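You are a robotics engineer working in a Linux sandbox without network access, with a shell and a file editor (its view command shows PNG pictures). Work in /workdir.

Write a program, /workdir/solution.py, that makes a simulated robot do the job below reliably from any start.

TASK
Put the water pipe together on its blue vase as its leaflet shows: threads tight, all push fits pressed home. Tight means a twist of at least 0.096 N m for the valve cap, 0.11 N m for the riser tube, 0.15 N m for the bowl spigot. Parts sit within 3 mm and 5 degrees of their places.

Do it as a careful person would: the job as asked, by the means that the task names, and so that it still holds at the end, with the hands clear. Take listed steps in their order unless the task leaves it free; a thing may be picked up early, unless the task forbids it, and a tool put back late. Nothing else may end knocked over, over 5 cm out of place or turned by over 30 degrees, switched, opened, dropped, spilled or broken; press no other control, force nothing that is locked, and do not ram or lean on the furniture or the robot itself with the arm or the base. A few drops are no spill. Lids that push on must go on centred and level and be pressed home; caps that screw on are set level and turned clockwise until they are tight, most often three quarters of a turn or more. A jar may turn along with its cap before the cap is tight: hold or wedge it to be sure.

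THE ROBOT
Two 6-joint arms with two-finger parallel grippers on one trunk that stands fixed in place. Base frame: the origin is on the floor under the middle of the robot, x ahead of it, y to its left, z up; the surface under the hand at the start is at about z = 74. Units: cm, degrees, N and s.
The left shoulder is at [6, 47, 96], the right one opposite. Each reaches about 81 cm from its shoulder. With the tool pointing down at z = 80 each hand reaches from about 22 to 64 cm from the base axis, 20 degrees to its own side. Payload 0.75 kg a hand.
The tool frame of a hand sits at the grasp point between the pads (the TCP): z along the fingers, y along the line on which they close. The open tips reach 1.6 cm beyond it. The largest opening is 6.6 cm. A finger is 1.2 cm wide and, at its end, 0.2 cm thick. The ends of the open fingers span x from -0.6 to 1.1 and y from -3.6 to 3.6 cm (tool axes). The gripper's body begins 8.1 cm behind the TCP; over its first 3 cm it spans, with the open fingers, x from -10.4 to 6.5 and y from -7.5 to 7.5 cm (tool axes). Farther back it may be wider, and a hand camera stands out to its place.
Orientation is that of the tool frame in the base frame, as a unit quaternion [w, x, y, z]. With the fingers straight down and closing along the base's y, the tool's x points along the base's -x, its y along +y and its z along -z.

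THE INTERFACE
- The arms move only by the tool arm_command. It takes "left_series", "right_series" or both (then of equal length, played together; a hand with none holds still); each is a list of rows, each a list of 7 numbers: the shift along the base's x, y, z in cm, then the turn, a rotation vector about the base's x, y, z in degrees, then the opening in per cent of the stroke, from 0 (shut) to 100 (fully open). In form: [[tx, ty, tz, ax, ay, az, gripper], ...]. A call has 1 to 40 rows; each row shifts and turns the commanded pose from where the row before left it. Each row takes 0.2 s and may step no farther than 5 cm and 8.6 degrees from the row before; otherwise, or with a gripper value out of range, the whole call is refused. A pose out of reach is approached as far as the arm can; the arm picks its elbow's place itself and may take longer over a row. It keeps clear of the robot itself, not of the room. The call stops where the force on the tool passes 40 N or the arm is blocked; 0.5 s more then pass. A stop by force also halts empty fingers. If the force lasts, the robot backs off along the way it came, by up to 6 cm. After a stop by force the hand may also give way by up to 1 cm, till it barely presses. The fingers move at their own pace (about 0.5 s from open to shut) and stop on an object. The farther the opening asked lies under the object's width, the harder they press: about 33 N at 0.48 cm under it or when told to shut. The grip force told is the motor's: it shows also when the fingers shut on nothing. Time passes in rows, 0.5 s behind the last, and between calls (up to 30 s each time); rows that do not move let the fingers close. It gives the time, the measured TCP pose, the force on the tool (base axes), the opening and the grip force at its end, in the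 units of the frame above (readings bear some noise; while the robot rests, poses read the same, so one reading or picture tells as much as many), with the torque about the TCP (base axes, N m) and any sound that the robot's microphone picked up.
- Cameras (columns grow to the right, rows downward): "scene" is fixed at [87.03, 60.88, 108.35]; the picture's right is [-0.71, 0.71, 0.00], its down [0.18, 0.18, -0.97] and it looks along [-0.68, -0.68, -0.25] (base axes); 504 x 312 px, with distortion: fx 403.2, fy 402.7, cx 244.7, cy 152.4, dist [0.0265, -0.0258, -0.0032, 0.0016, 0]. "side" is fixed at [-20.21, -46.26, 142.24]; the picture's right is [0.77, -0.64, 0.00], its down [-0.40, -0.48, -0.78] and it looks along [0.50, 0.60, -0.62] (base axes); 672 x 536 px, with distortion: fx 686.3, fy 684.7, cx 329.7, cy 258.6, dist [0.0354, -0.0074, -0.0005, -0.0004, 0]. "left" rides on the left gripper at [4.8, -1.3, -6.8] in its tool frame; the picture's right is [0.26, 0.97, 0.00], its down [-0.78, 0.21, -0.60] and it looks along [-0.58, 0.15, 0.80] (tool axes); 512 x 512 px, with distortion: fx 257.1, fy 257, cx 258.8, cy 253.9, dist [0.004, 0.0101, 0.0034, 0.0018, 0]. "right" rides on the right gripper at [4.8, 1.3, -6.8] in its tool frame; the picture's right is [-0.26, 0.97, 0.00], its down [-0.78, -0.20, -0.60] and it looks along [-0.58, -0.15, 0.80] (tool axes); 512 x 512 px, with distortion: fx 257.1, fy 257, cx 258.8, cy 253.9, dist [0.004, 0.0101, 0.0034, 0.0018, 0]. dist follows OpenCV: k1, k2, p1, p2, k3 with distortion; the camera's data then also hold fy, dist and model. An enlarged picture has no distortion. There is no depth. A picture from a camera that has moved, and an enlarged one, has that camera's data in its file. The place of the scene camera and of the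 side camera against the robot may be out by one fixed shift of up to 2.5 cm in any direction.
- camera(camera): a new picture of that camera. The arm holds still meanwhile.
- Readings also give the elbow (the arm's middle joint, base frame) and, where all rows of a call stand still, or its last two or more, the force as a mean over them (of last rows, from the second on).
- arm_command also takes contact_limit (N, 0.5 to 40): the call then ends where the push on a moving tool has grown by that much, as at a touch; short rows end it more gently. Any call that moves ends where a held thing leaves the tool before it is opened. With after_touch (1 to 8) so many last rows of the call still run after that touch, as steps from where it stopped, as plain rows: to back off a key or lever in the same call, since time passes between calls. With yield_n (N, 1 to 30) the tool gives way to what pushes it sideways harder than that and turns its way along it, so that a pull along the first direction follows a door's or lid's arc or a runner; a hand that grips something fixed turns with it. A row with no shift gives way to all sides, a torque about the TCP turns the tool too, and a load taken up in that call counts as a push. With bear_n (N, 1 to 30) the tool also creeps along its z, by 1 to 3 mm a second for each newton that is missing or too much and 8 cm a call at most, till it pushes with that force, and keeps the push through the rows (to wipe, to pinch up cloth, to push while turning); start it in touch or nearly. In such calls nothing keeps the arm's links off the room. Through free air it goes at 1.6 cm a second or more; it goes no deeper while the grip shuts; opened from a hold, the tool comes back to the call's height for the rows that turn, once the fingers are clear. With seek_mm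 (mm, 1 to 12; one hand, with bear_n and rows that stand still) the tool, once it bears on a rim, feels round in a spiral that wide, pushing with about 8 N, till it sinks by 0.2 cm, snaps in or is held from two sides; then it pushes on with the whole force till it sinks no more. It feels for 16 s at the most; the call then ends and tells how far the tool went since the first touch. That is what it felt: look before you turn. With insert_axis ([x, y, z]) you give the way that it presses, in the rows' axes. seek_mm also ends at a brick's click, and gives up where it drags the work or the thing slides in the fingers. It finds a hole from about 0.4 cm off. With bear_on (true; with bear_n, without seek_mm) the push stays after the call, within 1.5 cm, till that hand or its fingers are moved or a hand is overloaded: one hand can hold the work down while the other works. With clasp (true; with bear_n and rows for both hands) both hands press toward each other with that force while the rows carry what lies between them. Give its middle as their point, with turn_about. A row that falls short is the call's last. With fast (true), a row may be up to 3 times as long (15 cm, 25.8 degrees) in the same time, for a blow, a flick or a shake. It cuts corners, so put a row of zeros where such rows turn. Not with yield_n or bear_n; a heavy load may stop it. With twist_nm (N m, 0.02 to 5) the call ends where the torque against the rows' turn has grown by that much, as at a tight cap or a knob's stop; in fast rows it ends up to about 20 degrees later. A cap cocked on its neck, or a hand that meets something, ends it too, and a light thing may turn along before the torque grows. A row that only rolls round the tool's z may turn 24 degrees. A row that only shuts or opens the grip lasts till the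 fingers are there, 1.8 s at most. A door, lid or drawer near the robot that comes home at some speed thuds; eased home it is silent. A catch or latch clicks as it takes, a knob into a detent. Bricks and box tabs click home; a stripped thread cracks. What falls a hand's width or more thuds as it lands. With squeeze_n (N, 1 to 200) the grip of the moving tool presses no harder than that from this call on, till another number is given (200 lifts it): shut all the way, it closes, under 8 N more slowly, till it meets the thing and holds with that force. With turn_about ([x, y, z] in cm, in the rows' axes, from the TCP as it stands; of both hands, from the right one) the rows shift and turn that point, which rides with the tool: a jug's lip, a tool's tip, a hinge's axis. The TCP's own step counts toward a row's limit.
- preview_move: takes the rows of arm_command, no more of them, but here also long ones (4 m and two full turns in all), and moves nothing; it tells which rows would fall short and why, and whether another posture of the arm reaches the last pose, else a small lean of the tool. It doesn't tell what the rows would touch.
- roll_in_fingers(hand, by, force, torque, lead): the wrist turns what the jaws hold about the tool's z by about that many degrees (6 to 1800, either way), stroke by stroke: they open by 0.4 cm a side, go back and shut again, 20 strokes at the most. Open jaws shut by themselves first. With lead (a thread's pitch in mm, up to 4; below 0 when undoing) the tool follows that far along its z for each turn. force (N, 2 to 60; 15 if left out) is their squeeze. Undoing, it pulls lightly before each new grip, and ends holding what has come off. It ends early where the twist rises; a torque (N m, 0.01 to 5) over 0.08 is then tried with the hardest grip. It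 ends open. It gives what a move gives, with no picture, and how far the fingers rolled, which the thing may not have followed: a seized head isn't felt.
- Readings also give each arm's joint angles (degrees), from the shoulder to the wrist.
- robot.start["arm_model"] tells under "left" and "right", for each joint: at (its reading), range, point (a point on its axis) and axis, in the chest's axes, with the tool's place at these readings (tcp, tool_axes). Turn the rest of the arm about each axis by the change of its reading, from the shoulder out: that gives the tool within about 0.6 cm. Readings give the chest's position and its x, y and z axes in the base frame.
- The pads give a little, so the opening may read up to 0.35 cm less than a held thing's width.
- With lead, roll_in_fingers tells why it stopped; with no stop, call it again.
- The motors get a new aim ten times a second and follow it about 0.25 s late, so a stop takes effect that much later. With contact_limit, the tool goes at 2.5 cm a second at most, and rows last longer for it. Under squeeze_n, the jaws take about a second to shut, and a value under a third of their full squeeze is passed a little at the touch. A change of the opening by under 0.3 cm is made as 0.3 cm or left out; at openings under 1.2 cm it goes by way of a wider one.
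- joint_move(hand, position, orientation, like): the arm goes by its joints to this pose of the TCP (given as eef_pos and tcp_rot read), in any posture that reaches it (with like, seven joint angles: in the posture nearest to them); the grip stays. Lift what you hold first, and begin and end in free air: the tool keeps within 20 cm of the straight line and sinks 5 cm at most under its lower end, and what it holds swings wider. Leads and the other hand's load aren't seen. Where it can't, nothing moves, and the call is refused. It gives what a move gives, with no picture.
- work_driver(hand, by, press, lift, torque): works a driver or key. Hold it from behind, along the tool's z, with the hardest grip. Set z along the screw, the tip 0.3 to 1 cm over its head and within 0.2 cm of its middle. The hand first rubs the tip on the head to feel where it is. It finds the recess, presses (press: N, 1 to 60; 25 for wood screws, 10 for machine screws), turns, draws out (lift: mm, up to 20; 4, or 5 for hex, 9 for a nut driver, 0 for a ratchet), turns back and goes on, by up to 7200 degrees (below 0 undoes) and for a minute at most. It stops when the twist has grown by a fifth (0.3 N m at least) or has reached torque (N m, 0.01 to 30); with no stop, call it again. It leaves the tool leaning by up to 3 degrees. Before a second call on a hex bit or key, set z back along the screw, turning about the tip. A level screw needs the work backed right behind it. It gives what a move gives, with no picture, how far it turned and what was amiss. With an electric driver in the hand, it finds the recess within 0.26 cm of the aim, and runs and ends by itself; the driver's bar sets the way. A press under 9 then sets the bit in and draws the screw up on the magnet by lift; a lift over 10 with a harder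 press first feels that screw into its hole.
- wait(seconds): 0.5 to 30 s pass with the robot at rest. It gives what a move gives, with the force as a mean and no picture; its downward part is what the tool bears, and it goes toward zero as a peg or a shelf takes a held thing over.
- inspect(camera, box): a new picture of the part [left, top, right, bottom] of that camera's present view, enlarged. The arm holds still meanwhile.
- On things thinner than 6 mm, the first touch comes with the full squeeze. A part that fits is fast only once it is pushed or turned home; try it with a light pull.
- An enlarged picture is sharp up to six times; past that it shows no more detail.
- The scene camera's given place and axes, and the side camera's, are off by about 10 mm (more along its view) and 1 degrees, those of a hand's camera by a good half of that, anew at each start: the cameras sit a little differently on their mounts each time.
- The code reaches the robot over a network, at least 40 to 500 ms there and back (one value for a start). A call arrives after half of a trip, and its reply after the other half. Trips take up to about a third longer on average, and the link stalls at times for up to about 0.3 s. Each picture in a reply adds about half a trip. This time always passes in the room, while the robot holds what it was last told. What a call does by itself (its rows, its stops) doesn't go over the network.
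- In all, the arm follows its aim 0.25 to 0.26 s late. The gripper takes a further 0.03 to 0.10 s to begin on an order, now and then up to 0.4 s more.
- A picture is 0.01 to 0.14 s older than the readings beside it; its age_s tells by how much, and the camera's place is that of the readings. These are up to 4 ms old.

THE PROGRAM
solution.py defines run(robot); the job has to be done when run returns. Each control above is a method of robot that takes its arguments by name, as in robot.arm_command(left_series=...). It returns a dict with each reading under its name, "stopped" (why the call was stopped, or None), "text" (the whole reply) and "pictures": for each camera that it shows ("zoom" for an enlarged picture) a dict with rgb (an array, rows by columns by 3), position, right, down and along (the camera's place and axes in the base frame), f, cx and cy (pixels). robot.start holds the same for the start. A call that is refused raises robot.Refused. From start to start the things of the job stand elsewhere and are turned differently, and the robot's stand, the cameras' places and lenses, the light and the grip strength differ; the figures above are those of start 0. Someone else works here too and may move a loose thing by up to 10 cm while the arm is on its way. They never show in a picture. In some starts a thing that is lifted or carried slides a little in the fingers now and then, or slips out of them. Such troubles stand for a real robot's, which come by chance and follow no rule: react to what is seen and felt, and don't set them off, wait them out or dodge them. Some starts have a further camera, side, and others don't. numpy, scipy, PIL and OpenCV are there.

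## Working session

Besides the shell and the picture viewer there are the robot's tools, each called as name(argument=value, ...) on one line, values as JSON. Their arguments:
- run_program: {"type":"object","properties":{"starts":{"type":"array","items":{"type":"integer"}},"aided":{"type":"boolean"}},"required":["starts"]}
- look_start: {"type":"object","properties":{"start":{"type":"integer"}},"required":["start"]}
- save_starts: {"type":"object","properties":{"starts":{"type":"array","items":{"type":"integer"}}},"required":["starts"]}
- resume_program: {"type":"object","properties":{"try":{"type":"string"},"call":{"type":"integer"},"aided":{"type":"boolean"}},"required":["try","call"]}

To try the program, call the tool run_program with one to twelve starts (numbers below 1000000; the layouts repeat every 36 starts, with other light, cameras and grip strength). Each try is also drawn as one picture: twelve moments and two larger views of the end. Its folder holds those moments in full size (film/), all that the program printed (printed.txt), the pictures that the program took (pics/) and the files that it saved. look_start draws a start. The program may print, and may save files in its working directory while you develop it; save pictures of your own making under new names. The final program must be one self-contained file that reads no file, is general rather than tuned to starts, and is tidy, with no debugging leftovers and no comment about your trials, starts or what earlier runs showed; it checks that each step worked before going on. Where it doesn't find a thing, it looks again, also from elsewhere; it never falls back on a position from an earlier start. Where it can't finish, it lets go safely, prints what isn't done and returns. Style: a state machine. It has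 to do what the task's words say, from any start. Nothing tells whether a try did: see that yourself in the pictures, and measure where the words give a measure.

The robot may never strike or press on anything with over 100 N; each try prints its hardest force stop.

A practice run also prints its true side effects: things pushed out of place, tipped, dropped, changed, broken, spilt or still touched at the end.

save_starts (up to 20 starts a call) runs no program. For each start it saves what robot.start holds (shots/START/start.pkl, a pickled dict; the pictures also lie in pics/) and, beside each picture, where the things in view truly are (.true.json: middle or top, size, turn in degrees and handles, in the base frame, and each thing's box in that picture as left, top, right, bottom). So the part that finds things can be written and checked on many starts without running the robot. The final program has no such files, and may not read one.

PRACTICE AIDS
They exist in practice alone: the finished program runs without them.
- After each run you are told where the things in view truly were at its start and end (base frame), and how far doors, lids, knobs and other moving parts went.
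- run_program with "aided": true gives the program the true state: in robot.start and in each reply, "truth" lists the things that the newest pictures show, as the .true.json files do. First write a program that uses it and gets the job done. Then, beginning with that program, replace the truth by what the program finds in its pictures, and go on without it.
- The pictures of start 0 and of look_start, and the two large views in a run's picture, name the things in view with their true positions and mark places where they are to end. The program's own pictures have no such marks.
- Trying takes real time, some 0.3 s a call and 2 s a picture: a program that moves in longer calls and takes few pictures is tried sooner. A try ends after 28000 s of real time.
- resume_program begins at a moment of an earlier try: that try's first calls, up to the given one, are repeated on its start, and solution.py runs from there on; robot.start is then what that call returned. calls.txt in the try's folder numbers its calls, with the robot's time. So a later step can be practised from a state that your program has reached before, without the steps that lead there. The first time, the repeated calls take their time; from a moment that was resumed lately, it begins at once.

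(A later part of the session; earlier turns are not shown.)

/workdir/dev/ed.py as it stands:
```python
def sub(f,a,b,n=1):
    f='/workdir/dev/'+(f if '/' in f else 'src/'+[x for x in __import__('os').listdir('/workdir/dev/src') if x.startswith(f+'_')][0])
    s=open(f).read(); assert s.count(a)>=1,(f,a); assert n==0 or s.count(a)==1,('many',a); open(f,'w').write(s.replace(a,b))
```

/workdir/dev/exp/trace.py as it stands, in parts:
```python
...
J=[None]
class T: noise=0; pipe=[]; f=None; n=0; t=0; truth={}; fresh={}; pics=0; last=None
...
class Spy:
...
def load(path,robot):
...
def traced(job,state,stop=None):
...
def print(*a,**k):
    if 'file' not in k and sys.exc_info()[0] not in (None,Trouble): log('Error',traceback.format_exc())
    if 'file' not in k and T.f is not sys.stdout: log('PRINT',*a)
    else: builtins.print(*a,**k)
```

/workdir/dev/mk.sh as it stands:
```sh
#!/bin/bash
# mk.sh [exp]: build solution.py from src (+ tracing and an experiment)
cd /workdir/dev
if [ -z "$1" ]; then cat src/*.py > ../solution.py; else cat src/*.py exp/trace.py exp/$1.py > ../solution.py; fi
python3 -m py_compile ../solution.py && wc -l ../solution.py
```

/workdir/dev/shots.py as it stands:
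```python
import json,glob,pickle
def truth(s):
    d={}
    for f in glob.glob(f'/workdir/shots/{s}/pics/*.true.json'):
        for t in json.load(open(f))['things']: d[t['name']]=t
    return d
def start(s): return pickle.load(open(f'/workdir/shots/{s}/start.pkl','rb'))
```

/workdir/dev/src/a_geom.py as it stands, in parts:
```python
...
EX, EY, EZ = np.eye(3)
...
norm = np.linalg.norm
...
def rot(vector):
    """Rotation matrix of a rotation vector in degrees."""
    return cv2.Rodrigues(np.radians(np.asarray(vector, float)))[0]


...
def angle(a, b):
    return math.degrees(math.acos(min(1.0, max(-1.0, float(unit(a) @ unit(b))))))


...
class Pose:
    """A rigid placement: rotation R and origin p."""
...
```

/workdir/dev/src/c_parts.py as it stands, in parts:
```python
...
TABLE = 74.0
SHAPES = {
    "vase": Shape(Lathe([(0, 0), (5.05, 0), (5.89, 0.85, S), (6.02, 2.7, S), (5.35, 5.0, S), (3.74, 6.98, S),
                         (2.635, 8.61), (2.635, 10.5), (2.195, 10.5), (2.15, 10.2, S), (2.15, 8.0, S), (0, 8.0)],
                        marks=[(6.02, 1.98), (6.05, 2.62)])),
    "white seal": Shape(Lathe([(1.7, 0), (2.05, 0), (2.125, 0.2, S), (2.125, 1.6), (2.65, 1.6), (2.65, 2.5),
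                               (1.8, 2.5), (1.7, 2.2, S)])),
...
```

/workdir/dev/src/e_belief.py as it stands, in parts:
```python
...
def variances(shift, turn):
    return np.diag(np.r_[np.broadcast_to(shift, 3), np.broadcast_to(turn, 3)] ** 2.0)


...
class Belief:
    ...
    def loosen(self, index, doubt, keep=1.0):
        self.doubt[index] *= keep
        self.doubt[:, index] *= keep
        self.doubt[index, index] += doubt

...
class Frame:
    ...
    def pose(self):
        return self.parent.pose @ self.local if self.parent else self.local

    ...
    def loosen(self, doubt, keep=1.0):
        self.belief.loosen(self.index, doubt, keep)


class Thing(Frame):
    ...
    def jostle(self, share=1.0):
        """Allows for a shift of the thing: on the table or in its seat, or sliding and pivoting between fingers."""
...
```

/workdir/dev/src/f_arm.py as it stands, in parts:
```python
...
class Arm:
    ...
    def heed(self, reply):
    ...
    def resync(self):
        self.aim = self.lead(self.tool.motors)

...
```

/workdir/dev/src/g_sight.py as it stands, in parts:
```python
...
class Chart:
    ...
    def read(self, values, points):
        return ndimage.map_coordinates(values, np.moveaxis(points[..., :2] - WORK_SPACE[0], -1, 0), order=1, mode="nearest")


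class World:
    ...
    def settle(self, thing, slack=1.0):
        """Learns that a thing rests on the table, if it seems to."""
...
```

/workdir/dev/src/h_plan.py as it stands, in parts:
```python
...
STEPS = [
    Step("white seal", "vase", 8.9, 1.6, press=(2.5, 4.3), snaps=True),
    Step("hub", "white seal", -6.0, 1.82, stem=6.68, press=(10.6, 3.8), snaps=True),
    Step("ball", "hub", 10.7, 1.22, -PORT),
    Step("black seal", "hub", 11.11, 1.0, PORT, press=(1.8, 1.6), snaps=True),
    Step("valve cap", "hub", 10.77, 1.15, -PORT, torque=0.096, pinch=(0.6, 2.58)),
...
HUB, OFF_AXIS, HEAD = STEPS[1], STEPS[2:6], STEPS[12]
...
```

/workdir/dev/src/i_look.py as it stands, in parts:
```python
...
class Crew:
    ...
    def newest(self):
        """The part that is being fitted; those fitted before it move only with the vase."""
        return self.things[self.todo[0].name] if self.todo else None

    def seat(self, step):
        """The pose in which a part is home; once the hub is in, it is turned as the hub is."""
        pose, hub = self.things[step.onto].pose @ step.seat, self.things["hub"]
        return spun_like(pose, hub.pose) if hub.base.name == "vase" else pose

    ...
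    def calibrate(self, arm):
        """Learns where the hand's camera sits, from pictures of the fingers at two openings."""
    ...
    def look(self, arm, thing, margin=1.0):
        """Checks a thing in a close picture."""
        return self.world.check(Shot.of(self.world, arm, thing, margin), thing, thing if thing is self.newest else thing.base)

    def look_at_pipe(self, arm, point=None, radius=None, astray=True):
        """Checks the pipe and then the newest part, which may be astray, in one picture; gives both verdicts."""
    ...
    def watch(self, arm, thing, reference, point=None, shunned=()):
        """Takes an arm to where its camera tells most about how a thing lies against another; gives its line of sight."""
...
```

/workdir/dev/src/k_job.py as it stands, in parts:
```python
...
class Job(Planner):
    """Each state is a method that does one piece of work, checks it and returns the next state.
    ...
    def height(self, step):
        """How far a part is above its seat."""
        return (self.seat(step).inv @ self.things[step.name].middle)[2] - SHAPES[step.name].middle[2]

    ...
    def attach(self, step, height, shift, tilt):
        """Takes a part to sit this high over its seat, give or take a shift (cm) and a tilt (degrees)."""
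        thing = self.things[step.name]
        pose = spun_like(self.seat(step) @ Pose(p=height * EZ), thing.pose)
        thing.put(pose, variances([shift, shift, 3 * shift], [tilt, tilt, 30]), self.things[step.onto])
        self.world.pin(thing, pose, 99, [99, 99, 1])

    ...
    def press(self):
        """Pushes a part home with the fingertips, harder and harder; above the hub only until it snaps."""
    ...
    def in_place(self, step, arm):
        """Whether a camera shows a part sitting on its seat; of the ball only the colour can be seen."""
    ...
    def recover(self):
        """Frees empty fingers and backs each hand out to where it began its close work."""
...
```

```bash
cd /workdir/dev; cat > exp/cock.py <<'EOF'

def seeded(robot):
    spy=Spy(robot); spy.start=pickle.load(open('/workdir/shots/218/start.pkl','rb'))
    j=J[0]=Job(spy)
    for a in j.arms: a.lens.rgb=None
    j.arms[0].heed(spy.wait(seconds=0.5))
    for a in j.arms: a.opening=a.width; a.resync()
    def put(n,p): j.things[n].put(p,variances(.1,1)); j.things[n].trust=1; j.things[n].sightings=[EZ]
    b=np.array([43.5,35.5,74]); put('rack',Pose(p=b)); put('leaflet',Pose(p=b+[31.5,-18,0]))
    put('vase',Pose(rot(EZ*-124),[45.4,13.05,74])); j.floor=TABLE
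    j.chart.inside[:]=10
    for s in STEPS[:13]:
        put(s.name,j.things[s.onto].pose@s.seat); j.attach(s,0.15*(s is HEAD),.015,.25)
    j.todo=STEPS[12:]; j.ready=True; j.site=j.things['vase'].pose.p
    j.world.sounds['snap']=5; j.newest.loosen(variances([.05,.05,.2],4))
    vase=j.things['vase']
    for a in j.arms:
        j.calibrate(a); j.look(a,vase,4); j.look_at_pipe(a)
    for a in j.arms:
        s=[]
        for k in range(2):
            s.append(j.watch(a,vase if k==0 else j.newest,a.tool,shunned=s)); j.look_at_pipe(a)
    return j
def report(j,tag):
    for a in j.arms: j.in_place(HEAD,a)
    t=T.truth['head']; w=T.truth.get('white seal',{})
    builtins.print(tag,'true tilt',t['tilt'],t['centre'],t['foot_top_z'],'est',round(angle(j.newest.local.axis,EZ),1),round(j.height(HEAD),2),'white',w.get('centre'),dict(j.world.sounds),flush=True)
def push(j,top,off,tag):
    HEAD.press=(top,0.0)
    def righting(s):
        lean=(s.things['head'].pose.axis-s.seat(HEAD).axis)*[1,1,0]
        return lean*(top+0.8-off/max(norm(lean),0.03))
    Job.righting=righting; j.target=HEAD; j.world.sounds['snap']+=10
    try: j.press()
    except Trouble as e: builtins.print('trouble',e); j.recover()
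    j.world.sounds['snap']-=10
    j.things['vase'].jostle(.4); j.world.settle(j.things['vase']); report(j,tag)
def run(robot):
    j=seeded(robot); report(j,'start')
    for top,off in PLAN: push(j,top,off,f'top {top} off {off}')
PLAN=[(5.2,2.45),(5.2,2.45),(3.7,0.8)]
EOF
./mk.sh cock; grep -n "^1237 \|^1238 " ../runs/048_start218/calls.txt
```

```text
3068 ../solution.py
1237:1237 2536.1 s inspect
1238:1238 2548.2 s arm_command
```

resume_program(try="048_start218", call=1237, aided=true)

```text
start 218: the program ran to its end; ended at 2696 s after 80 calls; force stops 1, the hardest at 40 N; side effects: none; picture: runs/050_start218/film.png
truly, at the start (base frame, cm): water pipe vase middle [41.9, 17.0, 79.2], turned -88.0 degrees; valve ball middle [43.5, 35.5, 76.8], turned -90.0 degrees; brass collar middle [40.5, 3.6, 75.3], turned 40.0 degrees; green stem bead middle [40.3, -4.6, 75.5], turned 65.0 degrees; coal dish middle [56.8, -2.5, 74.8], turned 167.0 degrees; coal lid middle [28.2, 4.3, 75.6], turned -64.0 degrees; large white seal middle [32.1, 33.8, 75.2], turned -135.0 degrees; water pipe hub middle [55.9, 27.2, 76.6], turned -4.0 degrees; valve cap middle [39.5, 37.3, 75.0], turned -4.0 degrees; small black seal middle [57.0, 34.0, 74.9], turned -1.0 degrees; hose spigot middle [25.6, -3.4, 74.9], turned -114.0 degrees; riser tube middle [26.6, 14.6, 75.0], turned 90.0 degrees; bowl spigot middle [32.1, 26.5, 75.4], turned -6.0 degrees; orange bowl seal middle [25.5, 20.5, 75.0], turned -13.0 degrees; clay pipe head middle [55.1, 14.1, 76.6], turned 130.0 degrees; dome stud middle [32.9, 61.6, 76.8], turned -90.0 degrees
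truly, at the end (base frame, cm): water pipe vase middle [45.4, 13.0, 79.2], turned -156.0 degrees; valve ball middle [47.7, 16.5, 88.2], turned 12.0 degrees; brass collar middle [45.5, 13.0, 90.5], turned -63.0 degrees; green stem bead middle [45.5, 13.1, 93.3], turned 23.0 degrees; coal dish middle [45.5, 13.0, 95.6], turned -38.0 degrees; coal lid middle [28.2, 4.3, 75.6], turned -64.0 degrees; large white seal middle [45.4, 13.0, 84.1], turned -82.0 degrees; water pipe hub middle [45.4, 13.0, 83.0], turned -124.0 degrees; valve cap middle [47.7, 16.4, 88.6], turned -74.0 degrees; small black seal middle [43.2, 9.6, 88.9], turned 162.0 degrees; hose spigot middle [43.2, 9.6, 90.6], turned -42.0 degrees; riser tube middle [45.4, 13.0, 91.8], turned 79.0 degrees; bowl spigot middle [45.4, 13.0, 96.5], turned 42.0 degrees; orange bowl seal middle [45.4, 13.0, 97.4], turned 128.0 degrees; clay pipe head middle [45.4, 13.1, 99.9], turned 138.0 degrees; water pipe leaflet middle [77.2, 17.9, 87.3], turned -93.0 degrees
start true tilt 8 [45.2, 13.3, 100.0] [97.1, 103.0] est 7.0 0.24 white [45.5, 13.0, 84.2] {'snap': 5}
top 5.2 off 2.45 true tilt 1 [45.5, 13.0, 100.0] [97.3, 102.6] est 2.4 0.08 white [45.4, 13.0, 84.3] {'snap': 6, 'pop': 1}
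top 5.2 off 2.45 true tilt 3 [45.4, 13.1, 99.9] [97.2, 102.6] est 1.6 0.05 white [45.5, 13.0, 84.1] {'snap': 6, 'pop': 1}
top 3.7 off 0.8 true tilt 2 [45.4, 13.1, 99.9] [97.2, 102.6] est 1.2 0.07 white [45.4, 13.0, 84.1] {'snap': 6, 'pop': 1}
```

```bash
cd /workdir/dev; cat > /tmp/e.py <<'EOF'
from ed import sub
sub('k','''        top, opening = step.press
        self.pressed.append(step)
''','''        cocked = step is HEAD and norm(self.head_lean()) > 0.07 and self.height(HEAD) < 0.4
        top, opening = (SHAPES["head"].height, 0.0) if cocked else step.press
        self.pressed.append(step)
''')
sub('k','''opening, self.righting() * (step is HEAD)''','''opening, self.righting(top, HEAD_RIM if cocked else 0.8) * (step is HEAD)''')
sub('k','''    def righting(self):
        """How far beside the pipe's axis to press on the floor of the head, so that its higher side goes down."""
        lean = (self.things["head"].pose.axis - self.seat(HEAD).axis) * [1, 1, 0]
        return lean * (4.5 - 0.8 / max(norm(lean), 0.05))
''','''    def head_lean(self):
        """The level part of the head's axis, against that of its seat."""
        return (self.things["head"].pose.axis - self.seat(HEAD).axis) * [1, 1, 0]

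    def righting(self, z, radius):
        """How far beside the pipe's axis to press at this height and radius of the head, so that its higher side goes down."""
        lean = self.head_lean()
        return lean * (z + 0.8 - radius / max(norm(lean), 0.05))
''')
sub('k','''        if step is HEAD and angle(self.newest.local.axis, EZ) > 1.0 and self.pressed.count(HEAD) < 4:
            return self.fasten
''','''        if step is HEAD and angle(self.newest.local.axis, EZ) > 1.0 and self.rightings < 3:
            self.rightings += 1
            return self.fasten
''')
sub('k','self.carries, self.pressed, self.pops = 0, [], 0','self.carries, self.pressed, self.pops, self.rightings = 0, [], 0, 0')
sub('c','PORT = 4.11\n','PORT = 4.11\nHEAD_RIM = 2.45\n')
EOF
python3 -c "exec(open('/tmp/e.py').read())"; grep -n "self.height" src/b_shapes.py; python3 - <<'EOF'
s=open('/workdir/dev/exp/cock.py').read()
s=s[:s.index('def push(')]+'''
def run(robot):
    j=seeded(robot); report(j,'start')
    t=j.things['lid']; t.put(Pose(p=[28.2,4.3,74]),variances(.2,1)); t.trust=1; t.sightings=[EZ]
    j.pressed=[HEAD,HEAD,OFF_AXIS[-1],HUB]
    traced(j,j.confirm)
'''
open('/workdir/dev/exp/cock2.py','w').write(s)
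EOF
./mk.sh cock2; cp ../runs/050_start218/ck* /tmp/ 2>/dev/null
```

```text
144:        self.height = self.corners[:, 2].max()
145:        self.middle = EZ * (self.corners[:, 2].min() + self.height) / 2
3067 ../solution.py
```

resume_program(try="048_start218", call=1237, aided=true)

```text
start 218: the program ran to its end; ended at 2835 s after 125 calls; force stops 0; side effects: none; picture: runs/051_start218/film.png
truly, at the start (base frame, cm): water pipe vase middle [41.9, 17.0, 79.2], turned -88.0 degrees; valve ball middle [43.5, 35.5, 76.8], turned -90.0 degrees; brass collar middle [40.5, 3.6, 75.3], turned 40.0 degrees; green stem bead middle [40.3, -4.6, 75.5], turned 65.0 degrees; coal dish middle [56.8, -2.5, 74.8], turned 167.0 degrees; coal lid middle [28.2, 4.3, 75.6], turned -64.0 degrees; large white seal middle [32.1, 33.8, 75.2], turned -135.0 degrees; water pipe hub middle [55.9, 27.2, 76.6], turned -4.0 degrees; valve cap middle [39.5, 37.3, 75.0], turned -4.0 degrees; small black seal middle [57.0, 34.0, 74.9], turned -1.0 degrees; hose spigot middle [25.6, -3.4, 74.9], turned -114.0 degrees; riser tube middle [26.6, 14.6, 75.0], turned 90.0 degrees; bowl spigot middle [32.1, 26.5, 75.4], turned -6.0 degrees; orange bowl seal middle [25.5, 20.5, 75.0], turned -13.0 degrees; clay pipe head middle [55.1, 14.1, 76.6], turned 130.0 degrees; dome stud middle [32.9, 61.6, 76.8], turned -90.0 degrees
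truly, at the end (base frame, cm): water pipe vase middle [45.4, 13.0, 79.2], turned -156.0 degrees; brass collar middle [45.5, 13.0, 90.5], turned -63.0 degrees; green stem bead middle [45.5, 13.1, 93.3], turned 23.0 degrees; coal dish middle [45.5, 13.0, 95.6], turned -38.0 degrees; coal lid middle [45.4, 13.1, 103.4], turned -8.0 degrees; large white seal middle [45.4, 13.0, 84.1], turned -82.0 degrees; water pipe hub middle [45.4, 13.0, 83.0], turned -124.0 degrees; valve cap middle [47.7, 16.4, 88.6], turned -74.0 degrees; small black seal middle [43.2, 9.6, 88.9], turned 162.0 degrees; hose spigot middle [43.2, 9.6, 90.6], turned -42.0 degrees; riser tube middle [45.4, 13.0, 91.8], turned 79.0 degrees; bowl spigot middle [45.4, 13.0, 96.5], turned 42.0 degrees; orange bowl seal middle [45.4, 13.0, 97.4], turned 128.0 degrees; clay pipe head middle [45.4, 13.0, 99.8], turned 139.0 degrees; dome stud middle [28.1, 61.6, 76.8], turned -90.0 degrees; dome stud middle [32.9, 61.6, 76.8], turned -90.0 degrees
start true tilt 8 [45.2, 13.3, 100.0] [97.1, 103.0] est 7.2 0.23 white [45.5, 13.0, 84.2] {'snap': 5}
```

```bash
cd /workdir/dev; W=150 ./rg 051_start218 30 130 | grep "STATE\|PRINT\|CONFIRM\|heard\|check . head" | cut -c1-170 | head -50; cp -r src /tmp/src_bak12; python3 - <<'EOF'
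import sys; sys.path.insert(0,'/workdir/dev')
from shots import truth
for k,t in truth(27).items(): print(k,t['centre'],t.get('tilt'),t.get('yaw'))
EOF
cat ../runs/046_start207/printed.txt
```

```text
30 CONFIRM head False 0.24 7.13 1
34 CONFIRM head False 0.23 7.19 1
37 CONFIRM head False 0.22 7.1 1
37 PRINT In 'confirm': the head was not seen to sit in its place.
37 STATE recover head 2626s cpu 30 176M
37 STATE choose head 2626s cpu 30 176M
42 STATE fasten head 2644s cpu 38 176M
42 STATE press head 2644s cpu 38 176M
56 l 4 [46.8 11.97 103.76] F [4.8 -4.2 13.9] w 0.0 25.8 {'heard': 'snap'}
58 STATE confirm head 2685s cpu 39 176M
60 CONFIRM head False 0.24 6.85 0
63 CONFIRM head True 0.05 2.0 0
63 STATE fasten head 2693s cpu 41 177M
63 STATE press head 2693s cpu 41 177M
80 STATE confirm head 2732s cpu 42 177M
82 CONFIRM head False 0.06 2.14 0
85 CONFIRM head True 0.05 0.14 0
85 STATE choose lid 2739s cpu 46 180M
85 STATE take lid 2739s cpu 46 180M
95 STATE carry lid 2762s cpu 47 180M
95 STATE fit lid 2762s cpu 47 180M
121 STATE choose lid 2819s cpu 54 247M
121 STATE fasten lid 2819s cpu 54 247M
121 STATE confirm lid 2819s cpu 54 247M
123 CONFIRM lid True -0.0 0.43 0
123 STATE choose 2819s cpu 56 247M
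123 STATE finish 2819s cpu 56 247M
125 PRINT The water pipe is put together.
water pipe vase [52.3, -8.3, 79.2] 0 -92.0
valve ball [48.5, 10.5, 76.8] 0 -90.0
brass collar [30.8, -16.6, 75.3] 0 -73.0
green stem bead [29.2, -24.6, 75.5] 0 -94.0
coal dish [57.1, -28.3, 74.8] 0 -6.0
coal lid [45.0, -21.4, 75.6] 0 -81.0
large white seal [63.6, 22.9, 75.2] 0 74.0
water pipe hub [68.3, 6.3, 76.6] 90 -32.0
valve cap [42.2, -13.4, 75.0] 0 113.0
small black seal [50.7, 22.8, 74.9] 0 -79.0
hose spigot [50.3, 4.4, 75.7] 90 -41.0
riser tube [39.5, 3.6, 75.0] 99 -165.0
bowl spigot [33.4, 16.3, 75.4] 0 -169.0
orange bowl seal [37.2, -23.0, 75.0] 0 -131.0
clay pipe head [39.5, -30.3, 76.6] 0 -10.0
dome stud [33.1, 36.6, 76.8] 0 -90.0
In 'choose': no way was found to bring the hub to its place.
In 'choose': no way was found to bring the hub to its place.
In 'choose': no way was found to bring the hub to its place.
In 'choose': no way was found to bring the hub to its place.
In 'choose': no way was found to bring the hub to its place.
Not done: hub, ball, black seal, valve cap, hose spigot, riser, collar, bead, dish, bowl spigot, orange seal, head, lid
```

```bash
cd /workdir/dev; ./mk.sh; grep -n "def press" -A50 ../solution.py | cut -c1-150; grep -c "pickle\|truth\|Spy" ../solution.py
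```

```text
2910 ../solution.py
2676:    def press(self):
2677-        """Pushes a part home with the fingertips, harder and harder; above the hub only until it snaps."""
2678-        step = self.target
2679-        cocked = step is HEAD and norm(self.head_lean()) > 0.07 and self.height(HEAD) < 0.4
2680-        top, opening = (SHAPES["head"].height, 0.0) if cocked else step.press
2681-        self.pressed.append(step)
2682-        tilts, dislike = (range(-72, 73, 12), 0.25) if step is HUB else (range(-24, 25, 4), 0.5)
2683-        cost, arm, way = min(((costs.min() + dislike * abs(tilt), arm, ways[costs.argmin()]) for tilt in tilts
2684-                              for arm, ways, costs in self.over(step, top, opening, tilt=tilt)), key=first)
2685-        if cost == np.inf and step not in self.todo:
2686-            return self.confirm
2687-        if cost == np.inf:
2688-            raise Trouble(f"neither hand can get at the {step.name} from above")
2689-
2690-        def tool(height):
2691-            return (self.seat(step) @ way.shifted(height * EZ)).shifted(aside)
2692-
2693-        arm.opening = max(opening, 3.5)
2694-        clear = self.come_over(step, arm, [way], top)
2695-        arm.opening, aside = opening, self.righting(top, HEAD_RIM if cocked else 0.8) * (step is HEAD)
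2696-        for back in (clear - self.height(step), 0.0):
2697-            arm.reach(backed(tool(self.height(step) + 0.5), back), 0.1 if back else 0.13)
2698-        arm.glide(tool(self.height(step)), 0.4, free=False)
2699-        snaps = self.world.sounds["snap"]
2700-        for force in (10, 18, 25, 31, 36, 41, 45):
2701-            if arm.lean(tool(arm.tool.pose.p[2] - tool(0).p[2]), force) or arm.force[2] > 31:
2702-                break
2703-            if step in STEPS[2:] and self.world.sounds["snap"] > snaps and self.unsnapped() <= 0:
2704-                break
2705-        arm.lean(arm.tool.pose, 0)
2706-        arm.glide(backed(tool(0.8), clear + 2.5))
2707-        self.worker = arm
2708-        return self.confirm
2709-
2710-    def head_lean(self):
2711-        """The level part of the head's axis, against that of its seat."""
2712-        return (self.things["head"].pose.axis - self.seat(HEAD).axis) * [1, 1, 0]
2713-
2714-    def righting(self, z, radius):
2715-        """How far beside the pipe's axis to press at this height and radius of the head, so that its higher side goes down."""
2716-        lean = self.head_lean()
2717-        return lean * (z + 0.8 - radius / max(norm(lean), 0.05))
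2718-
2719-    def unsnapped(self):
2720-        """How many of the push fits so far were not heard to snap home, or were heard to pop out again."""
2721-        fits = sum(step.snaps for step in STEPS if step not in self.todo[1:])
2722-        return fits - self.world.sounds["snap"] + self.world.sounds["pop"]
2723-
2724-    def hub_bare(self):
2725-        """Whether the hub is in and can be got at from above."""
2726-        return HUB not in self.todo and not self.things["riser"].parent
0
```

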